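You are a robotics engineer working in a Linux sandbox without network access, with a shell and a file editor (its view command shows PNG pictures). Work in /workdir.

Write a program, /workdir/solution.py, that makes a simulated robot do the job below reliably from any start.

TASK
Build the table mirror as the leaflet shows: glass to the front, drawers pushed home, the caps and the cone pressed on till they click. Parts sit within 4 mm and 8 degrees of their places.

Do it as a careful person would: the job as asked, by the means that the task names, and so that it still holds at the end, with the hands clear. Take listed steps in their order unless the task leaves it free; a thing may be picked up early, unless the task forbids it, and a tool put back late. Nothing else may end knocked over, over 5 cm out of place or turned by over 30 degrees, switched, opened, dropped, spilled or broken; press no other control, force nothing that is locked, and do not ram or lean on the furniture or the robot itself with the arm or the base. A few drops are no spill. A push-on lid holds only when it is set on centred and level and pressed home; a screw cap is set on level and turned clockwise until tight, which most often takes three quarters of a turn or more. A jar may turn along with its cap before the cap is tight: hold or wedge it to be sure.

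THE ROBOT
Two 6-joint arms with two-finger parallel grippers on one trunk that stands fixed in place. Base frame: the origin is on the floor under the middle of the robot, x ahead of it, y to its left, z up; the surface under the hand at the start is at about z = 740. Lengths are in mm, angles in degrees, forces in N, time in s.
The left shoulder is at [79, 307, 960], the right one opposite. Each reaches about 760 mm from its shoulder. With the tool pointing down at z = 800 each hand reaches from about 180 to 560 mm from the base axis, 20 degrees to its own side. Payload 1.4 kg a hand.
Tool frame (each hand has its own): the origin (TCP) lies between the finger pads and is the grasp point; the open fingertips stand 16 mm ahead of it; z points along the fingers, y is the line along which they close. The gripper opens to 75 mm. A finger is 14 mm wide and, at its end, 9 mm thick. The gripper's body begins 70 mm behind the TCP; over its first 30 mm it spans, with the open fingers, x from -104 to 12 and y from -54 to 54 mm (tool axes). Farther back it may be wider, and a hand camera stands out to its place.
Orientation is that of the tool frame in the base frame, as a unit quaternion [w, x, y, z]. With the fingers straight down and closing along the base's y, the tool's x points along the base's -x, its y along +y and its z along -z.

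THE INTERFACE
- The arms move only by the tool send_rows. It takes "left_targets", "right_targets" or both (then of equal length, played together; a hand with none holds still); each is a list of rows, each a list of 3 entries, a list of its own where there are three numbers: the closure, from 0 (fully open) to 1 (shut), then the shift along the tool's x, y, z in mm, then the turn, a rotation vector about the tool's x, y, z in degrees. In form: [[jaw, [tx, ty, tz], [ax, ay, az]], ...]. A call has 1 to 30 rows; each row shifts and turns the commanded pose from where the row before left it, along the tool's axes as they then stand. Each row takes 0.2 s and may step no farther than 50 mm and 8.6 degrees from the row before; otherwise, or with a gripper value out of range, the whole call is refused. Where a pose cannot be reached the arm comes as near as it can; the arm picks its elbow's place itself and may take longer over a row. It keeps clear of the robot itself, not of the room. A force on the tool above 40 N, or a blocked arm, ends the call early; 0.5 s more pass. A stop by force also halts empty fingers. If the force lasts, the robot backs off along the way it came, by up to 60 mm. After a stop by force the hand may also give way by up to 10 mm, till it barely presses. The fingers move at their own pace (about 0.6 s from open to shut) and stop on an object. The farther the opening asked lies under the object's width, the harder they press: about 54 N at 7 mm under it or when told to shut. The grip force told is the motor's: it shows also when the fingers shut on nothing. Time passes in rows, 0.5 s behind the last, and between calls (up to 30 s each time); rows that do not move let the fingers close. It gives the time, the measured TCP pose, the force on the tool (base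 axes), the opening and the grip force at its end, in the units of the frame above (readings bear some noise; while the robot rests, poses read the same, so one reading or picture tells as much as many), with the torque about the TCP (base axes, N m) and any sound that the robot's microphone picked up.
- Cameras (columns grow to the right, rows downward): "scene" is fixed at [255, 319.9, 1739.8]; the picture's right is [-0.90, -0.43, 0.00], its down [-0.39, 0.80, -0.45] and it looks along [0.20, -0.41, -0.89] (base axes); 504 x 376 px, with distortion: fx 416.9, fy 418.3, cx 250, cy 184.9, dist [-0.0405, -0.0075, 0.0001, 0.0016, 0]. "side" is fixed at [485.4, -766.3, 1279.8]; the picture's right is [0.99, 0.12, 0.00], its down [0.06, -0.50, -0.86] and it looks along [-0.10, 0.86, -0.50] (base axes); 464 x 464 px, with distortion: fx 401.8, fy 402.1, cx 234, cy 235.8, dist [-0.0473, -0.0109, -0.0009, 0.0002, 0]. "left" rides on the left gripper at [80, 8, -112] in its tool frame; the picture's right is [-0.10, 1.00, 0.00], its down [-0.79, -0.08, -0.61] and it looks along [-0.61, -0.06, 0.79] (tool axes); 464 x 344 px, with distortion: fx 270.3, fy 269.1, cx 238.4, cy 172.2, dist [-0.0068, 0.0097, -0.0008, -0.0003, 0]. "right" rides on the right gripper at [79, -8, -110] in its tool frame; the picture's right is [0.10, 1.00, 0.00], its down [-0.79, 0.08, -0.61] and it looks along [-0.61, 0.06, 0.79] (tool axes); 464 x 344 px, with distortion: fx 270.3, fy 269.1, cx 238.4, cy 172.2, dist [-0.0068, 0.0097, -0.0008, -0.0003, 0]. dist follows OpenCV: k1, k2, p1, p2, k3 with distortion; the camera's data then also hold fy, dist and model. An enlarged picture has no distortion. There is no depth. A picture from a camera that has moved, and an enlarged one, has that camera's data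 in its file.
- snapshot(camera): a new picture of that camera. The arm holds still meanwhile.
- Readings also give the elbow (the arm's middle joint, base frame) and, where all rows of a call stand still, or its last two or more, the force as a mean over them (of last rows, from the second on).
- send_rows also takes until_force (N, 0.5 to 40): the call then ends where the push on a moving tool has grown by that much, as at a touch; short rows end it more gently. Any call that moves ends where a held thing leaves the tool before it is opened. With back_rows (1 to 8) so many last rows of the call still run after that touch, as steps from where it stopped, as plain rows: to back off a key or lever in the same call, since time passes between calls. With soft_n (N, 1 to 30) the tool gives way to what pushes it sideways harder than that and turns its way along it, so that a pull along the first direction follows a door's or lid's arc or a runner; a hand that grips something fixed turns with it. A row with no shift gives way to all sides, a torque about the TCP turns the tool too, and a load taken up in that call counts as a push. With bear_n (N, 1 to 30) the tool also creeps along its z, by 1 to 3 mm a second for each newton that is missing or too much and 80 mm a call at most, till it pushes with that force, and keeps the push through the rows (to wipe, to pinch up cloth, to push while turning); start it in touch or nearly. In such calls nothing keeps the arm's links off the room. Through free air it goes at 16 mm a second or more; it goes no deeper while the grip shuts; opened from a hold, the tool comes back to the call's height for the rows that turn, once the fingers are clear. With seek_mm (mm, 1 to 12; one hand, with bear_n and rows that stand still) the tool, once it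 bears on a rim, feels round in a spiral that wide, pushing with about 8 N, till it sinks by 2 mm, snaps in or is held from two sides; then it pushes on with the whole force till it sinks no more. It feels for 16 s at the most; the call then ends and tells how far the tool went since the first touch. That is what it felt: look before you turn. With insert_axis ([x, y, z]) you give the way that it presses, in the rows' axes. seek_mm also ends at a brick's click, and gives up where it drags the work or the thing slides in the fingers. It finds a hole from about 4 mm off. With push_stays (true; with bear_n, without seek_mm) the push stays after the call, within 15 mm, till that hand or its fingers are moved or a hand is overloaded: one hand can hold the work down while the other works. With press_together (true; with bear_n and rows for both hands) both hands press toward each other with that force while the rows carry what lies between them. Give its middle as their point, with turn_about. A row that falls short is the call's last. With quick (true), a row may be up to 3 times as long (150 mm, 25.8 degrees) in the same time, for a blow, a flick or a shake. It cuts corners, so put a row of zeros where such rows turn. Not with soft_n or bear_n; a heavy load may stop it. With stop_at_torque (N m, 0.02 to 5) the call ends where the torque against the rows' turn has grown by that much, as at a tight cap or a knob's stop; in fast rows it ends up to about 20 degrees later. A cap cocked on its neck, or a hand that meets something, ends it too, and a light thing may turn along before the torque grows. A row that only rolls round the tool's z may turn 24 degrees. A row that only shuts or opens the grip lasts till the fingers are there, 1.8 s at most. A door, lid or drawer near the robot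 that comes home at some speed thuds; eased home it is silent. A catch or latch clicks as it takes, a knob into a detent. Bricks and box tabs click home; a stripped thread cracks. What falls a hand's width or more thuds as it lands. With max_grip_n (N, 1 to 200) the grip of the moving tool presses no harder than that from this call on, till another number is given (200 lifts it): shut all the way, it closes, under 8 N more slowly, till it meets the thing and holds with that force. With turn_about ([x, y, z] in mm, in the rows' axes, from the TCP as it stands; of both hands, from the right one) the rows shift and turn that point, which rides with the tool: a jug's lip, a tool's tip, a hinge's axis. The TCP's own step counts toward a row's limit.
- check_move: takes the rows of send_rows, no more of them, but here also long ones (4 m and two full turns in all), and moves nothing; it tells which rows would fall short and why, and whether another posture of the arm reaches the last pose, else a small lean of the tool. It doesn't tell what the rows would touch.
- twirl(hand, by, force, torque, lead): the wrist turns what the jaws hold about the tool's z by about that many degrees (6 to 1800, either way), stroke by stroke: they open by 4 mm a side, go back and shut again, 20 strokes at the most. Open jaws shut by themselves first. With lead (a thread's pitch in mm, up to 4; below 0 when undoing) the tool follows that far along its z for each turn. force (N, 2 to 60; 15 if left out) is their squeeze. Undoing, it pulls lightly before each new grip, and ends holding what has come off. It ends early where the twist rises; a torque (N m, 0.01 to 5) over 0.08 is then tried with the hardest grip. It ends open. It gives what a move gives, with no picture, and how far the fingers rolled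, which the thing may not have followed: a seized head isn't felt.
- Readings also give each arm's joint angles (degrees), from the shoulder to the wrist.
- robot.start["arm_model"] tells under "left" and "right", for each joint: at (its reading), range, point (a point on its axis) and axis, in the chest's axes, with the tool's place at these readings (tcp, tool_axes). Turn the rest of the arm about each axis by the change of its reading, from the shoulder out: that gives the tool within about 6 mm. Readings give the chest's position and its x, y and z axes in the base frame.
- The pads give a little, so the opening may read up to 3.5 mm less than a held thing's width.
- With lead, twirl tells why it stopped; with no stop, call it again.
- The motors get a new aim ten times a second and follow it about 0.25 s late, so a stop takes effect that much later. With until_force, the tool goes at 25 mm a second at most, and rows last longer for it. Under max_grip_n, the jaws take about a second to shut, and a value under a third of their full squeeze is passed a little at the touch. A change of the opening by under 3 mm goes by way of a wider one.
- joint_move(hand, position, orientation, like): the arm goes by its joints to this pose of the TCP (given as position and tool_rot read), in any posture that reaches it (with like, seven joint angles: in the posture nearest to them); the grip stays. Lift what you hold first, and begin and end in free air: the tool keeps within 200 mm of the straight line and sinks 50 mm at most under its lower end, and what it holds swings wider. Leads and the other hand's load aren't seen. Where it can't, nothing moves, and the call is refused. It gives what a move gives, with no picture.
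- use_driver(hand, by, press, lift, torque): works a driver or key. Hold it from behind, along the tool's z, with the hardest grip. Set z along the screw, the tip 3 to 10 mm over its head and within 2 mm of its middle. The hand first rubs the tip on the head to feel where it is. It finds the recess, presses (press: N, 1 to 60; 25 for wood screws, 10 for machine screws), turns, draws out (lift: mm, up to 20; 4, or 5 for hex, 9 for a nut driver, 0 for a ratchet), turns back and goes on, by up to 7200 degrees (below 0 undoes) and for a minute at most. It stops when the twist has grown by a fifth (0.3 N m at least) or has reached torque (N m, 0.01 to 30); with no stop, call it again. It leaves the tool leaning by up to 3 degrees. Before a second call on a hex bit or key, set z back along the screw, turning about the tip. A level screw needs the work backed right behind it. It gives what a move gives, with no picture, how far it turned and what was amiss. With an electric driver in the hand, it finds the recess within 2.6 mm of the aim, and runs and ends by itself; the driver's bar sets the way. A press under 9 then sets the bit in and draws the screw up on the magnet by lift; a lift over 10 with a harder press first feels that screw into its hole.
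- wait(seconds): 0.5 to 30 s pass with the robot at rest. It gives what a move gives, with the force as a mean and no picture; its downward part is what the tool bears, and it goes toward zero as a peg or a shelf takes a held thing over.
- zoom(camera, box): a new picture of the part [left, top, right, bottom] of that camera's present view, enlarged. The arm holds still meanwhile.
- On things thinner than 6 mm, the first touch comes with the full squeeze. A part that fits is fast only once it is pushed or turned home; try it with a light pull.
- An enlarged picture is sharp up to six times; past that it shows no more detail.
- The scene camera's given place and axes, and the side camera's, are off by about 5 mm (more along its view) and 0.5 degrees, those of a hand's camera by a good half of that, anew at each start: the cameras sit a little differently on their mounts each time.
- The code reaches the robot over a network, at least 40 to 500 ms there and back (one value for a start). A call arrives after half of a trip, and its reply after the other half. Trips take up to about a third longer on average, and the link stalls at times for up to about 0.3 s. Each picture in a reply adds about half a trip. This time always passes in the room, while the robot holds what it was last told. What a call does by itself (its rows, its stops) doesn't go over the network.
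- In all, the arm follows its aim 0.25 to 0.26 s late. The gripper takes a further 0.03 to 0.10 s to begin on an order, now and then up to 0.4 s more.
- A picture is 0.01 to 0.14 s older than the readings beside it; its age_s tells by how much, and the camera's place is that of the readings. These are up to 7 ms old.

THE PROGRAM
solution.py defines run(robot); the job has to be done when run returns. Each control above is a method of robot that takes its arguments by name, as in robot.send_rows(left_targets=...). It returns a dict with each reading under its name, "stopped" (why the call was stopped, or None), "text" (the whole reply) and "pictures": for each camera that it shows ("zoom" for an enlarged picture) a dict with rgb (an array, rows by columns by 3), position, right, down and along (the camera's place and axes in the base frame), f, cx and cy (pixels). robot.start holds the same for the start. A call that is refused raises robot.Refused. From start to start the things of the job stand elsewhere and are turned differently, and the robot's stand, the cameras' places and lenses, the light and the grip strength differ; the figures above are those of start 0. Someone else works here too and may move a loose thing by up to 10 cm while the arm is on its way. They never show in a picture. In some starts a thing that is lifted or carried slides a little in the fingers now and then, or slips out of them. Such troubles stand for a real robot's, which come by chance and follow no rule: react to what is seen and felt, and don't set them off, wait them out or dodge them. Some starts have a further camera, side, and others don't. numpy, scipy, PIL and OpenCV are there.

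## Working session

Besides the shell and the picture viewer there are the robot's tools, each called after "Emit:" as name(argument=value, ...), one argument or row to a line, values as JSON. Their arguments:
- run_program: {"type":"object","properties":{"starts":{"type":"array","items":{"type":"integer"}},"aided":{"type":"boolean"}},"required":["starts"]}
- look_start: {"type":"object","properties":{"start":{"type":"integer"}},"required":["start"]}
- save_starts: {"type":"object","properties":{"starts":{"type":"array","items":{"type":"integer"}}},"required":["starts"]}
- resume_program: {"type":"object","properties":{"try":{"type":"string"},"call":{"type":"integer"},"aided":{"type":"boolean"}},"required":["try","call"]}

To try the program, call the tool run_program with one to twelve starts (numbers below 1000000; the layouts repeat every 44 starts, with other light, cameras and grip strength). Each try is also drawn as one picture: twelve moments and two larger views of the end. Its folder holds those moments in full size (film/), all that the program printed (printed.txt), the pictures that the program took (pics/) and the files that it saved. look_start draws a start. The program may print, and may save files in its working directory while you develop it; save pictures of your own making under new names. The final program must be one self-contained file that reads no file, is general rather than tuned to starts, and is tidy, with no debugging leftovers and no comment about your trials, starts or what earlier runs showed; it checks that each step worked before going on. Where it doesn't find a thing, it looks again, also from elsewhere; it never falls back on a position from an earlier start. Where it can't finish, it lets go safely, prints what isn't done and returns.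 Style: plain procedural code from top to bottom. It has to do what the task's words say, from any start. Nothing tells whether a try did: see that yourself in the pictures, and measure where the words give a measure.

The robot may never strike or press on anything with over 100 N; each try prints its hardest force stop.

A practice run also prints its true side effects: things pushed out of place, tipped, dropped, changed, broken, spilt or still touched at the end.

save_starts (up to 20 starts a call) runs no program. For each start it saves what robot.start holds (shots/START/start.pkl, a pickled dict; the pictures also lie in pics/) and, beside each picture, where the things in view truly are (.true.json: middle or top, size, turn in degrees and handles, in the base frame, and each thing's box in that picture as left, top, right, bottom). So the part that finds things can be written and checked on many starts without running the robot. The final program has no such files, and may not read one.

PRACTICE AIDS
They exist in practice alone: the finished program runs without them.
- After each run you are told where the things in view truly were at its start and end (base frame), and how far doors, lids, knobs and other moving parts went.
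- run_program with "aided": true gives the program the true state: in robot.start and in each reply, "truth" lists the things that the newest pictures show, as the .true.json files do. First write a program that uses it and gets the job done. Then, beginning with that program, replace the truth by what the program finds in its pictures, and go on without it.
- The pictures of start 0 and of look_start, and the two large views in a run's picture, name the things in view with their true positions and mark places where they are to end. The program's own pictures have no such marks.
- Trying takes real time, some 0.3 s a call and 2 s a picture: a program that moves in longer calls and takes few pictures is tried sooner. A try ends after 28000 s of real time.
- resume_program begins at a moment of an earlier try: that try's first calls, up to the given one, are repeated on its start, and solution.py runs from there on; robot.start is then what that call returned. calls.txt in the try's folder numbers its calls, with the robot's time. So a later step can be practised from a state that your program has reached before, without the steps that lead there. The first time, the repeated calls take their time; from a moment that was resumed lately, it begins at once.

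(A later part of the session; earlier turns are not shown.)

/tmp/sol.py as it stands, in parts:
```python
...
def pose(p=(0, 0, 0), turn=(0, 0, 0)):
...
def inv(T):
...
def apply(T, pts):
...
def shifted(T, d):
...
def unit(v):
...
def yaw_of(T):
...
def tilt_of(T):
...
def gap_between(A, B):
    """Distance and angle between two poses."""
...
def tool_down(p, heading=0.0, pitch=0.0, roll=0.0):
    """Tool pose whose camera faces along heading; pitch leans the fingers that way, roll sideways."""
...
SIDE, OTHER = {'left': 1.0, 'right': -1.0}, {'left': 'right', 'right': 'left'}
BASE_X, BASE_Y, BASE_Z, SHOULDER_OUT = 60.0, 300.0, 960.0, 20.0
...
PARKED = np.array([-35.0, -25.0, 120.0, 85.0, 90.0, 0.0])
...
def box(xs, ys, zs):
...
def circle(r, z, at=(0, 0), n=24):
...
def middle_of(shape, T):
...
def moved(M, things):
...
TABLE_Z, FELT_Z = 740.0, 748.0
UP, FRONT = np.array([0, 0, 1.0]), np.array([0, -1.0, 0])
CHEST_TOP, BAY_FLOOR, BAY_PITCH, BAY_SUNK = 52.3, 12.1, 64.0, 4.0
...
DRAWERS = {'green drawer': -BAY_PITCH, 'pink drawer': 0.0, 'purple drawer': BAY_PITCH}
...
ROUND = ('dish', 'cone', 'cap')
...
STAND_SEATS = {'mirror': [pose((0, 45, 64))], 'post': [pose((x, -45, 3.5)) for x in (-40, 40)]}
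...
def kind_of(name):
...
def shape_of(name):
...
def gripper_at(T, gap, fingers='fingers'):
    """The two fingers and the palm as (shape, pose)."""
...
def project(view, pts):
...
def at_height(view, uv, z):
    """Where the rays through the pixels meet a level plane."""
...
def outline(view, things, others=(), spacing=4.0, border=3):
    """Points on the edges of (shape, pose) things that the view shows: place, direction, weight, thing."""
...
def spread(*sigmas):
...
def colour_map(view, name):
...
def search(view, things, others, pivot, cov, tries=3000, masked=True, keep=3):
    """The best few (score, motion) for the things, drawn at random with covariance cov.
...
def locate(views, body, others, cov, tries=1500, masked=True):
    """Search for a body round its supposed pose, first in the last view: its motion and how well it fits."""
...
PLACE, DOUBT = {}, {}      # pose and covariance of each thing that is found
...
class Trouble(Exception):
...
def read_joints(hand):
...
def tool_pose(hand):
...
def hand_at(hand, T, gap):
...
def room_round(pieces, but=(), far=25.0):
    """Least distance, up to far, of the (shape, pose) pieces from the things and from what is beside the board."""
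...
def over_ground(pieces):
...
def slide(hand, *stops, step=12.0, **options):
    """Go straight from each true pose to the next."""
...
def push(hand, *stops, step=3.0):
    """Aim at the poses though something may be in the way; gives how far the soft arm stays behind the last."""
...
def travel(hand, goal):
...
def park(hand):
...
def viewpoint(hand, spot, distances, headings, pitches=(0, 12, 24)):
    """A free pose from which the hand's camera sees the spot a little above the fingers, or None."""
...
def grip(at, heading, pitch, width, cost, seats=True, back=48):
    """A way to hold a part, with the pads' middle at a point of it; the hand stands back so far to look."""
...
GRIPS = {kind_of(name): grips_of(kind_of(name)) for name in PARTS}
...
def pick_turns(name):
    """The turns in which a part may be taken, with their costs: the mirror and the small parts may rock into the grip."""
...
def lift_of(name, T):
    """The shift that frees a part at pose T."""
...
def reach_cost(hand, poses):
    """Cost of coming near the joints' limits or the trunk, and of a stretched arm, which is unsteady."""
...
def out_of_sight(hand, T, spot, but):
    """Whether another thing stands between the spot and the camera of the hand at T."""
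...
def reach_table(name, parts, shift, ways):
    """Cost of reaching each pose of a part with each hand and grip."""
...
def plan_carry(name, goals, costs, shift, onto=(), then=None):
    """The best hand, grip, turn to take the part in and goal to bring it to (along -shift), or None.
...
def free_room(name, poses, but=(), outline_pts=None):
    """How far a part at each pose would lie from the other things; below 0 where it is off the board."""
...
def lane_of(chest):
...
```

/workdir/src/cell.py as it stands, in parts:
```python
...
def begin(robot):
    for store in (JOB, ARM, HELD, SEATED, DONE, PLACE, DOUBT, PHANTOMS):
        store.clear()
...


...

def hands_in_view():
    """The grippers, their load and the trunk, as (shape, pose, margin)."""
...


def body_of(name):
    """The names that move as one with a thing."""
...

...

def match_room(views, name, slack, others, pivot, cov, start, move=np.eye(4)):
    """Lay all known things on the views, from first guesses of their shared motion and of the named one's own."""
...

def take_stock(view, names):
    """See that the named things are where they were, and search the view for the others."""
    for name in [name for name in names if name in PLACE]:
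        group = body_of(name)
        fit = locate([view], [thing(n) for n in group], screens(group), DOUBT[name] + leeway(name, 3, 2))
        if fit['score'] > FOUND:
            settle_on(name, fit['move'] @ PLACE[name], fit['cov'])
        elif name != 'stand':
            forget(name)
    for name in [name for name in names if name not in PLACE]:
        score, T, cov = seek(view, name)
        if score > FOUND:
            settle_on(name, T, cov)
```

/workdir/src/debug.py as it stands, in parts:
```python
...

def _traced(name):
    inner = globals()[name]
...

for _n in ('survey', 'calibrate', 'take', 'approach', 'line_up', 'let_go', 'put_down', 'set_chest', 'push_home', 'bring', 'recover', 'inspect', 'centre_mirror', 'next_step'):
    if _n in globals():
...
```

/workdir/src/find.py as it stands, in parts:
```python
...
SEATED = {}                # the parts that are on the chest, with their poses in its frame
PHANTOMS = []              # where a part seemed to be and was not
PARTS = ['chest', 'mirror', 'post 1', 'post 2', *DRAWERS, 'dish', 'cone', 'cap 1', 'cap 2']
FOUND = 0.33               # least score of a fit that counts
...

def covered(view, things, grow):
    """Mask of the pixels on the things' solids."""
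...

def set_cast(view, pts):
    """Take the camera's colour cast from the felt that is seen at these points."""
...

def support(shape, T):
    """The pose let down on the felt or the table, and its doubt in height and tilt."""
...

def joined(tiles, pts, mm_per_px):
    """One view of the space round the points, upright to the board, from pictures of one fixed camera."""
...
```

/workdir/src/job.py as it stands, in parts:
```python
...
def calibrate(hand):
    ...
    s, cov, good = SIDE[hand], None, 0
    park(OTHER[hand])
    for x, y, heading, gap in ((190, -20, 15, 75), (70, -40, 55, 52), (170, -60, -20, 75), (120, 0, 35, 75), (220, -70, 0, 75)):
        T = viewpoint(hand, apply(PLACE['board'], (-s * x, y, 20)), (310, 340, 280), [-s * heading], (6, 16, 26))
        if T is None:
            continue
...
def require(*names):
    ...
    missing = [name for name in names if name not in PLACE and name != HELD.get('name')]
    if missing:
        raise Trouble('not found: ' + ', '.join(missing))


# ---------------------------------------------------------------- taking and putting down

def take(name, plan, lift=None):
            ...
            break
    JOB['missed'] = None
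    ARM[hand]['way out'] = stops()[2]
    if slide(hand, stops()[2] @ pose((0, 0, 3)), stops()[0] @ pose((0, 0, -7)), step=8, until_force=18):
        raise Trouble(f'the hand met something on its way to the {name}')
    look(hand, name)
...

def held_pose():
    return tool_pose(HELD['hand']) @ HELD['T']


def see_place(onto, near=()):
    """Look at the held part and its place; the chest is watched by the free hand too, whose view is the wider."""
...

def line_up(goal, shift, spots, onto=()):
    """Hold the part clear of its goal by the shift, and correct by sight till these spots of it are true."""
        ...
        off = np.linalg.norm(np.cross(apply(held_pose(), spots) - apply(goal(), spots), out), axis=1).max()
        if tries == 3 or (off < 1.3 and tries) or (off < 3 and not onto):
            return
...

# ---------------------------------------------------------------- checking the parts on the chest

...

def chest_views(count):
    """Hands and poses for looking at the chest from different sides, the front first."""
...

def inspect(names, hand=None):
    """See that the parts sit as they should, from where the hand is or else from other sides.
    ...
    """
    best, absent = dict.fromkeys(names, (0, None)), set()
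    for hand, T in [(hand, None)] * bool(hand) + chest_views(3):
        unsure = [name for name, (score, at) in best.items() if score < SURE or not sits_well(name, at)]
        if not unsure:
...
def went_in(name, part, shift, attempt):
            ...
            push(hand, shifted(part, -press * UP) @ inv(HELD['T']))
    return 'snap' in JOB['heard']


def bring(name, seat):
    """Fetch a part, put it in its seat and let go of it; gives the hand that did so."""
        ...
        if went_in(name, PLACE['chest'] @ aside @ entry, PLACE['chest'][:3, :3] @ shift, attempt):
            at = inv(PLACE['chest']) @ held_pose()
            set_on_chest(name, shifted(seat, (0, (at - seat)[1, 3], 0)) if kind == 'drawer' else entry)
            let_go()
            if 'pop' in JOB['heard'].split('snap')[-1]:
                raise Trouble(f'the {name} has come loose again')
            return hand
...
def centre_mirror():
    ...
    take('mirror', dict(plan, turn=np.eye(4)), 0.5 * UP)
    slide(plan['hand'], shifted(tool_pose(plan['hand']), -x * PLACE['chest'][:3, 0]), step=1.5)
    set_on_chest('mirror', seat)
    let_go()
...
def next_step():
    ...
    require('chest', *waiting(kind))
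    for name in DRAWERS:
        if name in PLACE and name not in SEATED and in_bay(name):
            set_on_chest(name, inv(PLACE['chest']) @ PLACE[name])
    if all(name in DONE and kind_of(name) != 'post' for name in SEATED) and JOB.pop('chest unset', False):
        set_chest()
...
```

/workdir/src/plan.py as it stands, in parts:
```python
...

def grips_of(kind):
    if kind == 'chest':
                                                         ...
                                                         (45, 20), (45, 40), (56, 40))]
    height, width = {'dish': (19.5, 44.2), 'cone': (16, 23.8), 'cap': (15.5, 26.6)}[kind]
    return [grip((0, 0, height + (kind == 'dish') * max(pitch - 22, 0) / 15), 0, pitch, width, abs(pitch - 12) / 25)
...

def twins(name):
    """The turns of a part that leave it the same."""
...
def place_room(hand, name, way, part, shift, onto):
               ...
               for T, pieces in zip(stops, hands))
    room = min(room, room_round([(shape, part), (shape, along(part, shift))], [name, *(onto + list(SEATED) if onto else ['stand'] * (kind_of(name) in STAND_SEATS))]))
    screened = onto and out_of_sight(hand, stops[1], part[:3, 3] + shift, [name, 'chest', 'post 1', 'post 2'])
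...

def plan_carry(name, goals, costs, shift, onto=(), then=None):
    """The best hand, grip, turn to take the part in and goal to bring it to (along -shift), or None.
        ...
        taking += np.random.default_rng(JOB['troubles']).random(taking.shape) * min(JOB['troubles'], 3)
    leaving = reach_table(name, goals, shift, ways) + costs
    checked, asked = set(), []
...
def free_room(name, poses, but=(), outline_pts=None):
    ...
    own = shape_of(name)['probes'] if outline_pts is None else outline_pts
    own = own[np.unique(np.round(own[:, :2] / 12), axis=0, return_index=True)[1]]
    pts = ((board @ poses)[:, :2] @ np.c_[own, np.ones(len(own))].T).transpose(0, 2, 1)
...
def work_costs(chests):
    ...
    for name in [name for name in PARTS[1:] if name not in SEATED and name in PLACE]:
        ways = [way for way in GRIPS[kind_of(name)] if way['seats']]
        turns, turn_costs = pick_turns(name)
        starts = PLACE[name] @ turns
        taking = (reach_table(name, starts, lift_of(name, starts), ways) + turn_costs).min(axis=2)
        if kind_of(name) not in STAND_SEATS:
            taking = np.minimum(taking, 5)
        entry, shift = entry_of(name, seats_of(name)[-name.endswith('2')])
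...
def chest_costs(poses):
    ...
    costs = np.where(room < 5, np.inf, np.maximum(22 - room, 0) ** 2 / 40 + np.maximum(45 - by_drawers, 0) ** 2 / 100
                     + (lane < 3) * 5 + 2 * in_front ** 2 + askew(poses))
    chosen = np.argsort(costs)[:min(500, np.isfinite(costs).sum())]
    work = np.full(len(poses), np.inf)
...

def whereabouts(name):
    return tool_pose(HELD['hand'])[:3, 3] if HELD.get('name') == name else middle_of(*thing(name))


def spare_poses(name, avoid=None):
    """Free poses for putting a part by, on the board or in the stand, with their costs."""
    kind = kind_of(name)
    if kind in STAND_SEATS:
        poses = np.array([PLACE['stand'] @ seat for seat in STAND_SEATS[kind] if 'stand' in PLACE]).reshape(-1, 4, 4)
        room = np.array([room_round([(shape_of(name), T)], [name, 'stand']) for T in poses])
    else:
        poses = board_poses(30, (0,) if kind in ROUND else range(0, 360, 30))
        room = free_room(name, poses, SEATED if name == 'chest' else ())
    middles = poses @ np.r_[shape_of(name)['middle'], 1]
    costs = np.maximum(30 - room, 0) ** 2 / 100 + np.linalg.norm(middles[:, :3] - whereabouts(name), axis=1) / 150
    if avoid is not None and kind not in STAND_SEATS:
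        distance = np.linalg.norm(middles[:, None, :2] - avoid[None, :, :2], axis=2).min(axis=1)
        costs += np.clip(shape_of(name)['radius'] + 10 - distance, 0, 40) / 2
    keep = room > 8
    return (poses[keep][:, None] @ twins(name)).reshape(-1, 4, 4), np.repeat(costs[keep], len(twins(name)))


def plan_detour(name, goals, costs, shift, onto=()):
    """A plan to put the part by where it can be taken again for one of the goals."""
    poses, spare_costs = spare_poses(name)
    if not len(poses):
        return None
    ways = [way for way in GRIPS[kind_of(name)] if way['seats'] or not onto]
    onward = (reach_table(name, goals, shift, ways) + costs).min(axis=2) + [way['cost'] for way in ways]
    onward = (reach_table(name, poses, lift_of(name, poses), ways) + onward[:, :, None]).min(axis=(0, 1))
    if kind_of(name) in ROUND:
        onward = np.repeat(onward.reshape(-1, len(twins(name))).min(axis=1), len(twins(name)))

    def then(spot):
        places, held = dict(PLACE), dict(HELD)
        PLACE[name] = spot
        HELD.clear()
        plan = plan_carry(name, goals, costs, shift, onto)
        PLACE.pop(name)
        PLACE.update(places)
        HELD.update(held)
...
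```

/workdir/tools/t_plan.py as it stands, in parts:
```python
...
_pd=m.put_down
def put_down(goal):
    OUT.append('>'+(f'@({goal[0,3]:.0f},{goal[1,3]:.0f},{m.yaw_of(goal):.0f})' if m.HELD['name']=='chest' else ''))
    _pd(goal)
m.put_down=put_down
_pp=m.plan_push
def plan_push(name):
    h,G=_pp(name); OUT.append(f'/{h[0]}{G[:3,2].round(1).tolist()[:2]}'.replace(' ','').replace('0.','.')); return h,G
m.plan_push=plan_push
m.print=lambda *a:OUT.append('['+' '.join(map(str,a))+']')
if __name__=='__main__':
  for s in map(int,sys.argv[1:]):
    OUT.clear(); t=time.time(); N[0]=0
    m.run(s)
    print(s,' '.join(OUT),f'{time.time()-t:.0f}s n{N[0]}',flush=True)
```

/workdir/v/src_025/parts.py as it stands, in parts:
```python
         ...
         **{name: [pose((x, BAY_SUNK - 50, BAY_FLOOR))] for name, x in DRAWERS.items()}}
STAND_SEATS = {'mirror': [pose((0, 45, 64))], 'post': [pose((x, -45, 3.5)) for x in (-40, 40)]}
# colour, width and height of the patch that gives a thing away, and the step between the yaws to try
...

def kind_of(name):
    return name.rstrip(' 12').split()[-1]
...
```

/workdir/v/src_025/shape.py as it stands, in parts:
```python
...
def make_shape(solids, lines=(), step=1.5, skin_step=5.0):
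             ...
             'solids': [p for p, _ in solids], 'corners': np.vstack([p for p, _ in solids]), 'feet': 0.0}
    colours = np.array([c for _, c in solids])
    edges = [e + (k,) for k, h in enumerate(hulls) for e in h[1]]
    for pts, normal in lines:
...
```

```bash
cd /workdir; export OMP_NUM_THREADS=1; python3 - <<'E'
import sys,glob,re; sys.path.insert(0,'tools')
import st, numpy as np, pickle
for run,a,b in (('025_start2',226,233),('026_start18',241,247),('026_start18',257,270)):
    R=st.replies(run)
    for n in range(a,b+1):
        m=st.at(run,n); r=R[n][2]
        if 'left_position' not in r: continue
        d=[t for t in m._D['last'] if 'dish' in t['name']]
        T=m.tool_pose('left'); tips=m.apply(T,m.box((-7,7),(0,),(16,)))
        rows=R[n][1].get('left_targets',[])
        print(run,n,len(rows),'tcp',T[:3,3],'tip z',tips[:,2].min().round(1),'dish',d[0]['centre'] if d else None,d[0]['tilt'] if d else '', 'est',m.PLACE['dish'][:3,3] if 'dish' in m.PLACE else m.held_pose()[:3,3],'F',r['left_force'],'q',m.read_joints('left'),r['left_finger_gap'])
E
```

```text
025_start2 228 6 tcp [707.3 300.8 768.3] tip z 752.0 dish [701.0, 305.0, 748.0] 0 est [713.2 299.5 740.2] F [-3.8, -0.1, -0.2] q [-1.5 71.5 49.8 16.2 87.6  3. ] 64.1
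025_start2 230 2 tcp [711.8 299.6 761.1] tip z 744.7 dish [701.0, 305.0, 748.0] 0 est [713.7 299.2 740. ] F [-2.7, -0.9, -0.1] q [-1.5 75.3 43.  20.1 87.4  2.9] 64.1
025_start2 231 1 tcp [711.9 299.6 760.7] tip z 744.2 dish [702.0, 305.0, 749.0] 0 est [713.7 299.4 740. ] F [-1.4, -0.4, -0.4] q [-1.5 75.6 42.4 20.5 87.6  3. ] 42.5
025_start2 232 4 tcp [710.9 298.7 778.6] tip z 762.2 dish [701.0, 306.0, 767.0] 0 est [712.7 298.6 758. ] F [0.3, 0.5, -1.4] q [-1.3 73.2 43.1 22.2 87.9  2.9] 42.5
025_start2 233 17 tcp [456.2  15.8 883. ] tip z 866.7 dish [447.0, 22.0, 872.0] 1 est [457.6  14.4 862.4] F [1.0, 0.2, -1.2] q [ 31.6  23.8 107.7   7.7  77.6  -8.7] 42.5
026_start18 241 13 tcp [598.6  -5.  800.3] tip z 784.4 dish [612.0, -47.0, 756.0] 0 est [619.5 -40.7 745.7] F [3.2, -1.7, -0.9] q [ 25.6  59.6  65.   12.5  58.6 -39.9] 63.9
026_start18 244 12 tcp [613.  -10.1 805.6] tip z 789.2 dish [612.0, -47.0, 756.0] 0 est [617.9 -41.9 747.1] F [-2.2, 0.9, -0.4] q [ 25.1  70.9  38.6  33.3  57.1 -39.5] 63.9
026_start18 247 6 tcp [618.6 -27.  800.6] tip z 784.5 dish [612.0, -47.0, 756.0] 0 est [618.3 -43.4 746.8] F [-0.2, 0.4, -0.7] q [ 25.3  78.1  26.2  36.2  55.1 -37.3] 63.9
026_start18 260 26 tcp [607.6  -1.5 806.3] tip z 790.0 dish [612.0, -47.0, 756.0] 0 est [617.9 -40.5 746.9] F [-3.9, 2.0, 0.5] q [ 26.2  60.2  61.1  13.9  67.3 -23.4] 63.9
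026_start18 263 1 tcp [599.4 -12.7 805.5] tip z 789.1 dish [612.0, -47.0, 756.0] 0 est [617.6 -42.  747.5] F [-0.7, 0.1, -0.2] q [ 27.5  60.8  59.4  16.2  67.4 -23.6] 63.9
026_start18 266 6 tcp [613.3 -36.4 777.9] tip z 761.5 dish [612.0, -47.0, 756.0] 0 est [617.8 -42.1 747.5] F [-5.0, 2.0, 0.9] q [ 29.1  70.4  47.   18.4  68.  -22.9] 63.9
026_start18 268 2 tcp [616.8 -41.3 770.4] tip z 754.0 dish [612.0, -47.0, 756.0] 0 est [617.5 -43.  747.4] F [-3.4, 2.4, 0.4] q [ 29.3  73.   43.5  18.7  68.5 -21.8] 63.9
026_start18 269 1 tcp [615.4 -41.2 766.9] tip z 750.5 dish [610.0, -48.0, 756.0] 2 est [616.7 -43.5 747.4] F [1.9, -1.9, 0.5] q [ 29.4  73.1  44.1  18.3  68.7 -21.5] 42.7
026_start18 270 4 tcp [618.4 -42.3 792.5] tip z 776.1 dish [613.0, -50.0, 782.0] 1 est [619.8 -44.6 773. ] F [-2.7, 1.7, 0.7] q [ 29.3  71.6  41.3  22.2  68.7 -21.5] 42.7
```

```bash
cd /workdir; export OMP_NUM_THREADS=1; cp -r src v/src_026
python3 - <<'E'
import sys; sys.path.insert(0,'tools')
from ed import *
# shapes keep their solids' colours
sub('shape',"""    colours = np.array([c for _, c in solids])
""","""    colours = shape['colours'] = np.array([c for _, c in solids])
""")
between('parts',"STAND_SEATS = ","def kind_of","""STAND_SEATS = {'mirror': [pose((0, 45, 64), (0, 0, yaw)) for yaw in (0, 180)], 'post': [pose((x, -45, 3.5)) for x in (-40, 40)]}
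TOPS = {'chest': CHEST_TOP, 'stand': 3.5}     # what a part may fall on
# colour, width and height of the patch that gives a thing away
PATCHES = {'chest': ('white', 100, 45), 'stand': ('white', 110, 4), 'drawer': (None, 60, 18), 'dish': ('blue', 40, 9),
           'cone': ('yellow', 22, 18), 'cap': ('white', 24, 13), 'post': ('gold', 50, 10), 'mirror': ('rose', 120, 10)}
# the turns from upright in which a part may lie after a fall
FALLEN = {'drawer': [(0, 90, 0), (0, -90, 0), (180, 0, 0), (-90, 0, 0)], 'dish': [(90, 0, 0)], 'cone': [(103.5, 0, 0)],
          'cap': [(90, 0, 0), (180, 0, 0)], 'post': [(90, 0, 0), (0, 90, 0)], 'mirror': [(90, 0, 0), (-90, 0, 0)]}


""")
sub('find',"""PHANTOMS = []              # where a part seemed to be and was not
""","""UNSURE = set()             # the parts that were lost and have only been seen from afar since
PHANTOMS = []              # where a part seemed to be and was not
""")
between('find',"def covered","def set_cast","""def covered(view, things, grow, but=None):
    \"\"\"Mask of the pixels on the things' solids, but for those of one colour.\"\"\"
    mask = np.zeros(view['rgb'].shape[:2], np.uint8)
    for shape, T in things:
        for solid, colour in zip(shape['solids'], shape['colours']):
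            uv, depth = project(view, apply(T, solid))
            if depth.min() > 10 and colour != but:
                cv2.fillConvexPoly(mask, cv2.convexHull(uv.round().astype(np.int32)), 1)
    return cv2.dilate(mask, np.ones((2 * grow + 1,) * 2, np.uint8)) > 0


""")
between('find',"def support","def joined",'''def lies_over(name, point):
    return name in PLACE and (np.abs(apply(inv(PLACE[name]), point)[:2]) < shape_of(name)['half'][:2]).all()


def support(shape, T):
    """The pose let down on what is under it, and its doubt in height and tilt."""
    corners = apply(T, shape['corners'])
    over = (np.abs(apply(inv(PLACE['board']), corners)[:, :2]) - (300, 150)).max(axis=1)
    down = shifted(T, (0, 0, -corners[:, 2].min() + shape['feet'] * max(T[2, 2], 0)))
    for name, height in TOPS.items():
        if shape is not shape_of(name) and lies_over(name, middle_of(shape, T)):
            return shifted(down, (0, 0, FELT_Z + height)), (2.0, 4.0, 4.0)
    if over.max() < 8 or over.min() > 0:
        return shifted(down, (0, 0, FELT_Z if over.min() < 0 else TABLE_Z)), (0.3, 0.4, 0.4)
    tilt = 0.6 * np.degrees(np.arctan(8 / np.ptp(shape['corners'][:, :2], axis=0).min() * 2))
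    return shifted(down, (0, 0, FELT_Z - 2)), (2.0, tilt, tilt)


def blobs(view, name, count):
    """Where the most of a thing's colour lies that no known thing accounts for, near the board."""
    colour, size, height = PATCHES[kind_of(name)]
    white = colour == 'white'
    like = colour_map(view, colour or name.split()[0]) * ~covered(view, [s[:2] for s in screens()], 1, None if white else 'white')
    if 'mask' in view:
        like *= ~view['mask']
    rows, cols = like.shape
    pixels = box(np.arange(cols), np.arange(rows), (0,))[:, :2]
    where = at_height(view, pixels, FELT_Z + height)
    near = (np.abs(apply(inv(PLACE['board']), where)[:, :2]) < ((330, 215) if white else (420, 330))).all(axis=1)
    scale = view['K'][0, 0] / np.median(project(view, where[near])[1]) if near.any() else 1.0
    fine, coarse = (cv2.GaussianBlur(like, (0, 0), s * size * scale) for s in (0.3, 0.8))
    like = (fine - 0.8 * coarse) * near.reshape(cols, rows).T
    peaks = (like == cv2.dilate(like, np.ones((int(0.8 * size * scale) | 1,) * 2, np.uint8))) & (like > 0.02)
    peaks = np.flatnonzero(peaks.T)
    peaks = peaks[np.argsort(-like.T.ravel()[peaks])[:count]]
    higher = at_height(view, pixels[peaks], FELT_Z + CHEST_TOP + height)
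    return [high if lies_over('chest', high) else low for low, high in zip(where[peaks], higher)]


def guesses(name, spots, fallen):
    """Poses, with covariances, in which a thing may stand in the stand or at the spots, or lie there after a fall."""
    shape, kind = shape_of(name), kind_of(name)
    out = [(PLACE['stand'] @ seat, spread(1.5, 1.5, 0.5, 2, 2, 2)) for seat in STAND_SEATS.get(kind, []) if 'stand' in PLACE]
    across = 0.15 * PATCHES[kind][1] + 2
    for turn in [(0, 0, 0)] * (fallen or kind not in STAND_SEATS) + FALLEN.get(kind, []) * fallen:
        step = 360 if kind in ROUND and turn[0] % 180 == 0 else 30 if kind in ROUND else 15
        for spot in spots:
            for yaw in range(0, 360, step):
                T = pose(turn=(0, 0, yaw)) @ pose(turn=turn)
                T, doubt = support(shape, shifted(T, spot - apply(T, shape['middle'])))
                doubt = np.maximum(doubt, np.array([3, 5, 5]) * any(turn))
                out.append((T, spread(across, across, *doubt, 0.4 * step if step < 360 else 0.01)))
    return out


def seek(views, name, spots, fallen):
    """Search the views for a thing, and settle on the pose that the most of its edges speak for."""
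    forget(name)
    shape, others = shape_of(name), screens()
    body = [(shape, np.eye(4))] + riders_of(name)
    taken = [middle_of(*thing(other)) for other in PLACE if other not in ('board', 'stand')] + PHANTOMS
    ranked, tried, best = [], [], 0
    for T, cov in guesses(name, spots, fallen):
        if all(np.linalg.norm(middle_of(shape, T) - p) > 12 for p in taken):
            for score, M in search(views[-1], moved(T, body), others, middle_of(shape, T), cov, 300, keep=0):
                ranked.append((score + 0.03 * T[2, 2], M @ T, cov))
    for _, T, cov in sorted(ranked, key=lambda r: -r[0]):
        if len(tried) < (14 if fallen else 5) and not any(np.less(gap_between(T, other), (8, 25)).all() for other in tried):
            tried.append(T)
            fit = locate(views, moved(T, body), others, cov, 600)
            whole = sum(outline(view, moved(T, body), border=-500)[2].sum() for view in views)
            merit = fit['amount'] * (fit['score'] * (1 + 0.05 * T[2, 2]) - 0.3)
            if fit['score'] * min(1, 1.4 * fit['amount'] / whole) > FOUND and merit > best:
                best = merit
                settle_on(name, fit['move'] @ T, fit['cov'])


''')
# move leeway, settle_on, forget.. to find.py (they are needed by seek)
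s=open('src/cell.py').read()
a=s.index("def body_of"); b=s.index("def match_room")
blk=s[a:b]; open('src/cell.py','w').write(s[:a]+s[b:])
sub('find',"def covered(view",blk+"def covered(view")
between('cell',"def take_stock",None,'''def take_stock(view, names):
    """See that the named things are where they were, and search the view for the others, which may have fallen."""
    for name in [name for name in names if name in PLACE]:
        group = body_of(name)
        fit = locate([view], [thing(n) for n in group], screens(group), DOUBT[name] + leeway(name, 3, 2))
        if fit['score'] > FOUND:
            settle_on(name, fit['move'] @ PLACE[name], fit['cov'])
        elif name != 'stand':
            forget(name)
    for name in [name for name in names if name not in PLACE]:
        fallen = kind_of(name) in FALLEN and (name in DOUBT or JOB['troubles'] > 0)
        seek([view], name, blobs(view, name, 8 if kind_of(name) in ROUND else 3), fallen)
        if name not in PLACE and kind_of(name) == 'cap' and fallen:
            tops = [apply(PLACE[top], box(range(-75, 76, 15), range(-45, 46, 15), (0,))) for top in TOPS if top in PLACE]
            seek([view], name, [spot for top in tops for spot in top], False)
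        if fallen:
            UNSURE.add(name)
''')
sub('cell',"DOUBT, PHANTOMS)","DOUBT, UNSURE, PHANTOMS)")

# ---- planning
between('plan',"""    height, width = {'dish'""","GRIPS = ","""    tips, width = {'dish': (6.5, 44.2), 'cone': (3.5, 23.8), 'cap': (2.0, 26.6)}[kind]
    return [grip((0, 0, tips) - tips_of(pitch) * (pitch > 25, 0, 1), 0, pitch, width, abs(pitch - 12) / 25)
            for pitch in (-12, -5, 3, 12, 22, 30, 37, 44)]


""")
sub('plan',"def grips_of(kind):",'''def tips_of(pitch):
    """The fingers' lowest corner, from the pads' middle."""
    return apply(tool_down((0, 0, 0), 0, pitch), (7 * np.sign(pitch), 0, 13))


def grips_of(kind):''')
sub('plan',"def twins(name):",'''# where a part that lies anyhow is taken, and the directions across it, each as long as it is wide
SPANS = {'dish': ((0, 0, 9), circle(44, 0)), 'cone': ((0, 0, 5), circle(23.7, 0)), 'cap': ((0, 0, 7), circle(26.5, 0)),
         'post': ((0, 0, 58), [(13.8, 0, 0), (-13.8, 0, 0), (0, 13.8, 0), (0, -13.8, 0)]),
         'drawer': ((0, 42, 16), [(58, 0, 0), (-58, 0, 0), (0, 0, 31.2), (0, 0, -31.2)])}


def rough_grips(name):
    """The ways in reach to take a part however it lies: across it, with the fingertips just clear of what it lies on."""
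    part, ways = PLACE[name], []
    at, spans = SPANS.get(kind_of(name), (None, []))
    for span in spans:
        y, width = part[:3, :3] @ unit(span), np.linalg.norm(span)
        for pitch in range(-40, 57, 8) if abs(y[2]) < 0.4 else ():
            T = tool_down(apply(part, at), np.degrees(np.arctan2(-y[0], y[1])), pitch, np.degrees(np.arcsin(y[2])))
            T = shifted(T @ pose((0, 0, -3)), 5 * UP)
            if any(np.isfinite(reach_cost(hand, [T, T])) for hand in SIDE):
                fingers = gripper_at(T, width + 20, 'hulls')[:2]
                room = min(over_ground(fingers), room_round(fingers, set(PLACE) - set(TOPS)))
                ways.append(dict(grip(at, 0, pitch, width, abs(pitch - 8) / 30 + 8 * abs(y[2]), kind_of(name) == 'post'),
                                 G=inv(part) @ shifted(T, np.clip(3.5 - room, 0, 8) * UP)))
    return ways


def lies_flat(name):
    return name in PLACE and tilt_of(PLACE[name]) > 45


def twins(name):''')
between('plan',"def plan_carry","    leaving = reach_table(name, goals, shift, ways) + costs",'''def plan_carry(name, goals, costs, shift, onto=(), then=None, rough=False):
    """The best hand, grip, turn to take the part in and goal to bring it to (along -shift), or None.

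    then gives a further cost for a goal; it is asked only about the promising ones.
    After troubles, chance has a say, so that the same one is not met again.
    """
    in_hand, rough = HELD.get('name') == name, rough or lies_flat(name)
    ways = [HELD['way']] if in_hand else rough_grips(name) if rough else GRIPS[kind_of(name)]
    ways = [way for way in ways if way['seats'] or not onto]
    if not ways or not len(goals):
        return None
    if in_hand:
        turns, taking = [np.eye(4)], np.array([[[0.0 if hand == HELD['hand'] else np.inf]] for hand in SIDE])
    else:
        turns, turn_costs = (np.eye(4)[None], 0) if rough else pick_turns(name)
        starts = PLACE[name] @ turns
        taking = reach_table(name, starts, lift_of(name, starts), ways) + turn_costs + [[way['cost']] for way in ways]
        taking += np.random.default_rng(JOB['troubles']).random(taking.shape) * min(JOB['troubles'], 3)
''')
sub('plan',"own = own[np.unique(np.round(own[:, :2] / 12), axis=0, return_index=True)[1]]",
 "own = own[np.unique(np.round(apply(poses[0], own)[:, :2] / 12), axis=0, return_index=True)[1]]")
between('plan',"def whereabouts","def plan_detour",'''def whereabouts(name):
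    return held_pose() if HELD.get('name') == name else PLACE[name]


def spare_poses(name, avoid=None):
    """Free poses for putting a part by, on the board or in the stand, with their costs."""
    kind = kind_of(name)
    if kind == 'mirror':
        poses = np.array([PLACE['stand'] @ seat for seat in STAND_SEATS[kind] if 'stand' in PLACE]).reshape(-1, 4, 4)
        room = np.array([room_round([(shape_of(name), T)], [name, 'stand']) for T in poses])
    else:
        poses = board_poses(30, (0,) if kind in ROUND else range(0, 360, 30))
        room = free_room(name, poses, SEATED if name == 'chest' else ())
    middles = (poses @ np.r_[shape_of(name)['middle'], 1])[:, :3]
    costs = np.maximum(30 - room, 0) ** 2 / 100 + np.linalg.norm(middles - middle_of(shape_of(name), whereabouts(name)), axis=1) / 150
    if avoid is not None and kind != 'mirror':
        distance = np.linalg.norm(middles[:, None, :2] - avoid[None, :, :2], axis=2).min(axis=1)
        costs += np.clip(shape_of(name)['radius'] + 10 - distance, 0, 40) / 2
    keep = room > 8
    return (poses[keep][:, None] @ twins(name)).reshape(-1, 4, 4), np.repeat(costs[keep], len(twins(name)))


RIGHTS_ITSELF = {'drawer': 42, 'dish': 45, 'cone': 24, 'cap': 30}     # the tilt from which a part falls back on its foot


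def plan_rescue(name):
    """A plan to put a part by as upright as can be; else across the arm's reach, where the wrist can right it next."""
    shape, now, safe = shape_of(name), whereabouts(name), RIGHTS_ITSELF.get(kind_of(name), 0)
    tilt, axis = tilt_of(now), unit(np.cross(now[:3, 2], UP) + 0.05 * now[:3, 0])
    goals, costs = [], []
    for left in {min(angle, tilt) for angle in (0, safe / 2, safe, 100, 180)}:
        T = pose(turn=(tilt - left) * axis) @ now
        T = shifted(T, -np.r_[middle_of(shape, T)[:2], apply(T, shape['corners'])[:, 2].min()])
        poses = board_poses(40, range(0, 360, 15)) @ T
        room = free_room(name, poses)
        poses, room = poses[room > 15], room[room > 15]
        outward = poses[:, :2, 3] - np.c_[np.full(len(poses), BASE_X), np.sign(poses[:, 1, 3]) * BASE_Y]
        reach, lengthwise = np.linalg.norm(outward, axis=1), np.abs(np.sum(unit(outward) * poses[:, :2, 2], axis=1))
        goals.append(poses)
        costs.append(np.maximum(60 - room, 0) ** 2 / 400 + np.abs(reach - 380) / 60
                     + (left / 15 if left <= safe else 10 + left / 30 + 6 * lengthwise))
    return plan_carry(name, np.vstack(goals), np.concatenate(costs), 20 * UP, rough=True)


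''')
sub('plan',"""    poses, spare_costs = spare_poses(name)
    if not len(poses):
        return None""","""    poses, spare_costs = spare_poses(name)
    if not len(poses) or lies_flat(name):
        return None""")
sub('plan',"""                     + (lane < 3) * 5 + 2 * in_front ** 2 + askew(poses))""","""                     + (lane < 3) * 5 + 2 * in_front ** 2 + askew(poses)
                     + np.maximum(210 - poses[:, 0] @ (0, -185, 0, 1), 0) ** 2 / 40 * (not DONE >= set(DRAWERS)))""")
sub('plan',"['stand'] * (kind_of(name) in STAND_SEATS)","['stand'] * (name == 'mirror')")
sub('plan',"""        ways = [way for way in GRIPS[kind_of(name)] if way['seats']]
        turns, turn_costs = pick_turns(name)""","""        ways = [way for way in GRIPS[kind_of(name)] if way['seats']]
        turns, turn_costs = pick_turns(name)""")
sub('plan',"        if kind_of(name) not in STAND_SEATS:\n            taking","        if kind_of(name) not in STAND_SEATS or lies_flat(name):\n            taking")

# ---- job
between('job',"def held_pose","def see_place","")
sub('cell',"def hands_in_view","""def held_pose():
    return tool_pose(HELD['hand']) @ HELD['T']


def hands_in_view""")
sub('job',"# ---------------------------------------------------------------- taking and putting down",'''def views_round(spot, headings, count):
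    """Hands and poses for looking at a spot from different sides; the hand that is out already comes first."""
    hands, views = sorted(SIDE, key=lambda hand: -np.abs(read_joints(hand) - PARKED).max()), []
    for heading in headings:
        poses = ((hand, viewpoint(hand, spot, (260, 310, 380), heading + np.array([0, 12, -12]), (12, 24, 0, 36))) for hand in hands)
        views += [view for view in poses if view[1] is not None][:1]
        if len(views) == count:
            break
    return views


def go_to_look(hand, T):
    park(OTHER[hand])
    ARM[hand]['gap'] = 75
    travel(hand, T)


def examine(name):
    """Look closely, from two sides, at how a part lies."""
    spot, views = middle_of(*thing(name)), []
    for hand, T in views_round(spot, (30, -30, 70, -70, 0, 110, -110), 4):
        if len(views) < 2 and not out_of_sight(hand, T, spot, [name]):
            go_to_look(hand, T)
            if look(hand, near=spot + (shape_of(name)['radius'] + 12) * box((-0.8, 0.8), (-0.8, 0.8), (-0.5, 0.5))) == 'found':
                views.append(JOB['views'][-1])
    UNSURE.discard(name)
    if views:
        seek(views, name, [spot], True)
    if name not in PLACE:
        PHANTOMS.append(spot)
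        raise Trouble(f'the {name} is not where it seemed to be')


# ---------------------------------------------------------------- taking and putting down''')
sub('job',"""                park(OTHER[hand])
                ARM[hand]['gap'] = 75
                travel(hand, T)
                if look(hand) == 'found':""","""                go_to_look(hand, T)
                if look(hand) == 'found':""")
sub('job',"""    if missing:
        raise Trouble('not found: ' + ', '.join(missing))""","""    if missing:
        PHANTOMS.clear()
        raise Trouble('not found: ' + ', '.join(missing))""")
between('job',"def chest_views","def inspect","")
sub('job',"""    best, absent = dict.fromkeys(names, (0, None)), set()
    for hand, T in [(hand, None)] * bool(hand) + chest_views(3):""","""    best, absent = dict.fromkeys(names, (0, None)), set()
    headings = yaw_of(PLACE['chest']) + np.array([90, 55, 125, 20, 160, -90, -55, -125, -10, -170])
    for hand, T in [(hand, None)] * bool(hand) + views_round(apply(PLACE['chest'], (0, 0, 80)), headings, 3):""")
sub('job',"""            park(OTHER[hand])
            ARM[hand]['gap'] = 75
            travel(hand, T)
        near =""","""            go_to_look(hand, T)
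        near =""")
between('job',"def put_down","# ---------------------------------------------------------------- checking",'''def put_down(goal):
    hand, name, lift = HELD['hand'], HELD['name'], lift_of(HELD['name'], goal)
    approach(lambda: goal, lift)
    low = shifted(goal, max(2 - over_ground(hand_at(hand, goal @ inv(HELD['T']), read_gap(hand))[:2]), 0) * UP)
    line_up(lambda: low, lift, shape_of(name)['corners'], rough=name != 'mirror')
    push(hand, shifted(low, 0.8 * lift) @ inv(HELD['T']), shifted(low, -1.5 * UP) @ inv(HELD['T']))
    let_go()
    PLACE[name] = goal
    settle_on(name, goal, leeway(name, 2, 2) + spread(0, 0, 1, 0.5, 0.5, 0))
    if tilt_of(goal) > 3:
        examine(name)
    elif look(hand, name, apply(goal, shape_of(name)['corners']), True) != 'found':
        raise Trouble(f'the {name} does not stand where it was put')


def put_by(name, avoid=None):
    """Put a part, which may be in the hand already, at a free place and facing the robot as far as may be."""
    if HELD and HELD['name'] != name:
        put_by(HELD['name'], avoid)
    goals, costs = spare_poses(name, avoid)
    plan = None if lies_flat(name) else plan_carry(name, goals, costs + askew(goals) * (kind_of(name) not in ROUND), 20 * UP)
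    plan = plan or (plan_rescue(name) if name != 'chest' else None)
    if plan is None:
        raise Trouble(f'the {name} cannot be put by')
    if not HELD:
        take(name, plan)
    put_down(plan['goal'])


def fetch(name, goals, costs, shift, onto=()):
    """Take a part so that it can be brought to one of the goals, putting it by on the way if need be."""
    if HELD and HELD['name'] != name:
        put_by(HELD['name'], lane_of(PLACE['chest']) if onto else None)
    for detours in range(5):
        plan = plan_carry(name, goals, costs, shift, onto)
        awkward = plan is None or (plan['cost'] > np.min(costs) + 7 and not detours)
        detour = plan_detour(name, goals, costs, shift, onto) if awkward else None
        if detour and (plan is None or detour['cost'] + 2 < plan['cost']):
            plan = detour
        if plan is None and (lies_flat(name) or not detours and (HELD or kind_of(name) not in STAND_SEATS)):
            put_by(name)
            continue
        if plan is None:
            break
        if not HELD:
            take(name, plan)
        if plan is not detour:
            return plan['goal']
        put_down(plan['goal'])
    JOB['cramped'] = bool(onto)
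    raise Trouble(f'the {name} cannot be brought to its place')


''')
sub('job',"def line_up(goal, shift, spots, onto=()):","def line_up(goal, shift, spots, onto=(), rough=False):")
sub('job',"(off < 3 and not onto)","(off < 3 and rough)")
sub('job',"""    return 'snap' in JOB['heard']


def bring""","""    return 'snap' in JOB['heard'] or (left < 2.5 and attempt > 0)


def bring""")
sub('job',"""            at = inv(PLACE['chest']) @ held_pose()
            set_on_chest""","""            if name == 'mirror':
                see_place(onto, apply(held_pose(), spots))
                slide_mirror(hand, (inv(PLACE['chest']) @ held_pose())[0, 3])
            at = inv(PLACE['chest']) @ held_pose()
            set_on_chest""")
sub('job',"""            if 'pop' in JOB['heard'].split('snap')[-1]:
                raise Trouble(f'the {name} has come loose again')""","""            if kind in ('cone', 'cap') and JOB['heard'].rfind('snap') <= JOB['heard'].rfind('pop'):
                raise Trouble(f'the {name} has not clicked on')""")
sub('job',"def bring(name, seat):",'''def slide_mirror(hand, x):
    """Slide the held mirror, which is so far off the middle, along its tabs."""
    if abs(x) > 1:
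        slide(hand, shifted(tool_pose(hand), 1.5 * UP - x * PLACE['chest'][:3, 0]), step=1.5)


def bring(name, seat):''')
sub('job',"""    slide(plan['hand'], shifted(tool_pose(plan['hand']), -x * PLACE['chest'][:3, 0]), step=1.5)
""","""    slide_mirror(plan['hand'], x)
""")
sub('job',"""    JOB['missed'] = None
""","""    JOB['missed'] = None
    if reach_cost(hand, stops()) > plan['cost'] + 5:
        raise Trouble(f'the {name} lies too far out for this grip')
""")
sub('job',"""    for name in DRAWERS:
        if name in PLACE and name not in SEATED and in_bay(name):""","""    for name in sorted(UNSURE & set(PLACE)):
        examine(name)
    for name in DRAWERS:
        if name in PLACE and name not in SEATED and in_bay(name):""")
sub('job',"if all(name in DONE and kind_of(name) != 'post' for name in SEATED) and","if all(name in DRAWERS or (name in DONE and kind_of(name) != 'post') for name in SEATED) and")
sub('debug',"'centre_mirror', 'next_step')","'centre_mirror', 'next_step', 'examine')")
sub('debug',"def _traced(name):",'''_seek = seek
def seek(views, name, *a):
    _D['loc'] = []
    _seek(views, name, *a)
    _say('SEEK', name, len(views), *_D['loc'], f"at {middle_of(*thing(name))} up {PLACE[name][:3, 2]} t{tilt_of(PLACE[name]):.0f} true "
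         + str([(t['centre'], t['tilt']) for t in _truth_of(name)]) if name in PLACE else 'NONE')
    if len(views) > 1 or 'told' in views[0] and views[0].get('shaded'):
        cv2.imwrite(f"dbg/{_D['n']:04d}e.jpg", np.hstack([_overlay(v, [thing(name)] if name in PLACE else [], [], name) for v in views]), [1, 90])


def _traced(name):''')
E
python3 tools/build.py debug; python3 tools/t_plan.py 0 14 16 2>&1 | cut -c1-500
```

```text
0 dish:Lp12c2 > ches:Rp12c5 >@(448,-86,-129) purp:Lp30c1 /l[.3,.4] gree:Lp30c0 /r[-.6,.2] pink:Lp30c2 /r[-.6,.2] cone:Rp12c0 dish:Lp22c0 post:Rp24c0 post:Rp24c0 mirr:Rp15l5c2 cap :Rp37c1 cap :Rp22c0 [The mirror is built.] 15s n436
14 ches:Rp24c13 >@(452,-75,-119) pink:Lp15c3 > pink:Lp30c2 /r[-.3,.2] purp:Lp18c4 /r[-.3,.2] gree:Lp30c0 /r[-.6,.2] cone:Rp12c0 dish:Lp37c1 post:Rp24c0 post:Rp24c0 mirr:Rp30l9c2 cap :Rp44c1 cap :Rp30c1 [The mirror is built.] 18s n436
16 dish:Rp22c3 > ches:Rp12c21 >@(397,39,-90) purp:Lp-12c8 > purp:Rp12c7 /l[.3,.0] gree:Lp-12c7 > gree:Rp12c7 /l[.3,.0] pink:Lp15c7 > pink:Lp12c7 /r[-.3,.0] cone:Rp-5c8 dish:Lp12c0 post:Lp24c0 post:Rp24c0 mirr:Rp30l0c0 cap :Rp-12c1 cap :Lp-12c1 [Trouble: the left hand has no free way] [The mirror is built.] 24s n507
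```

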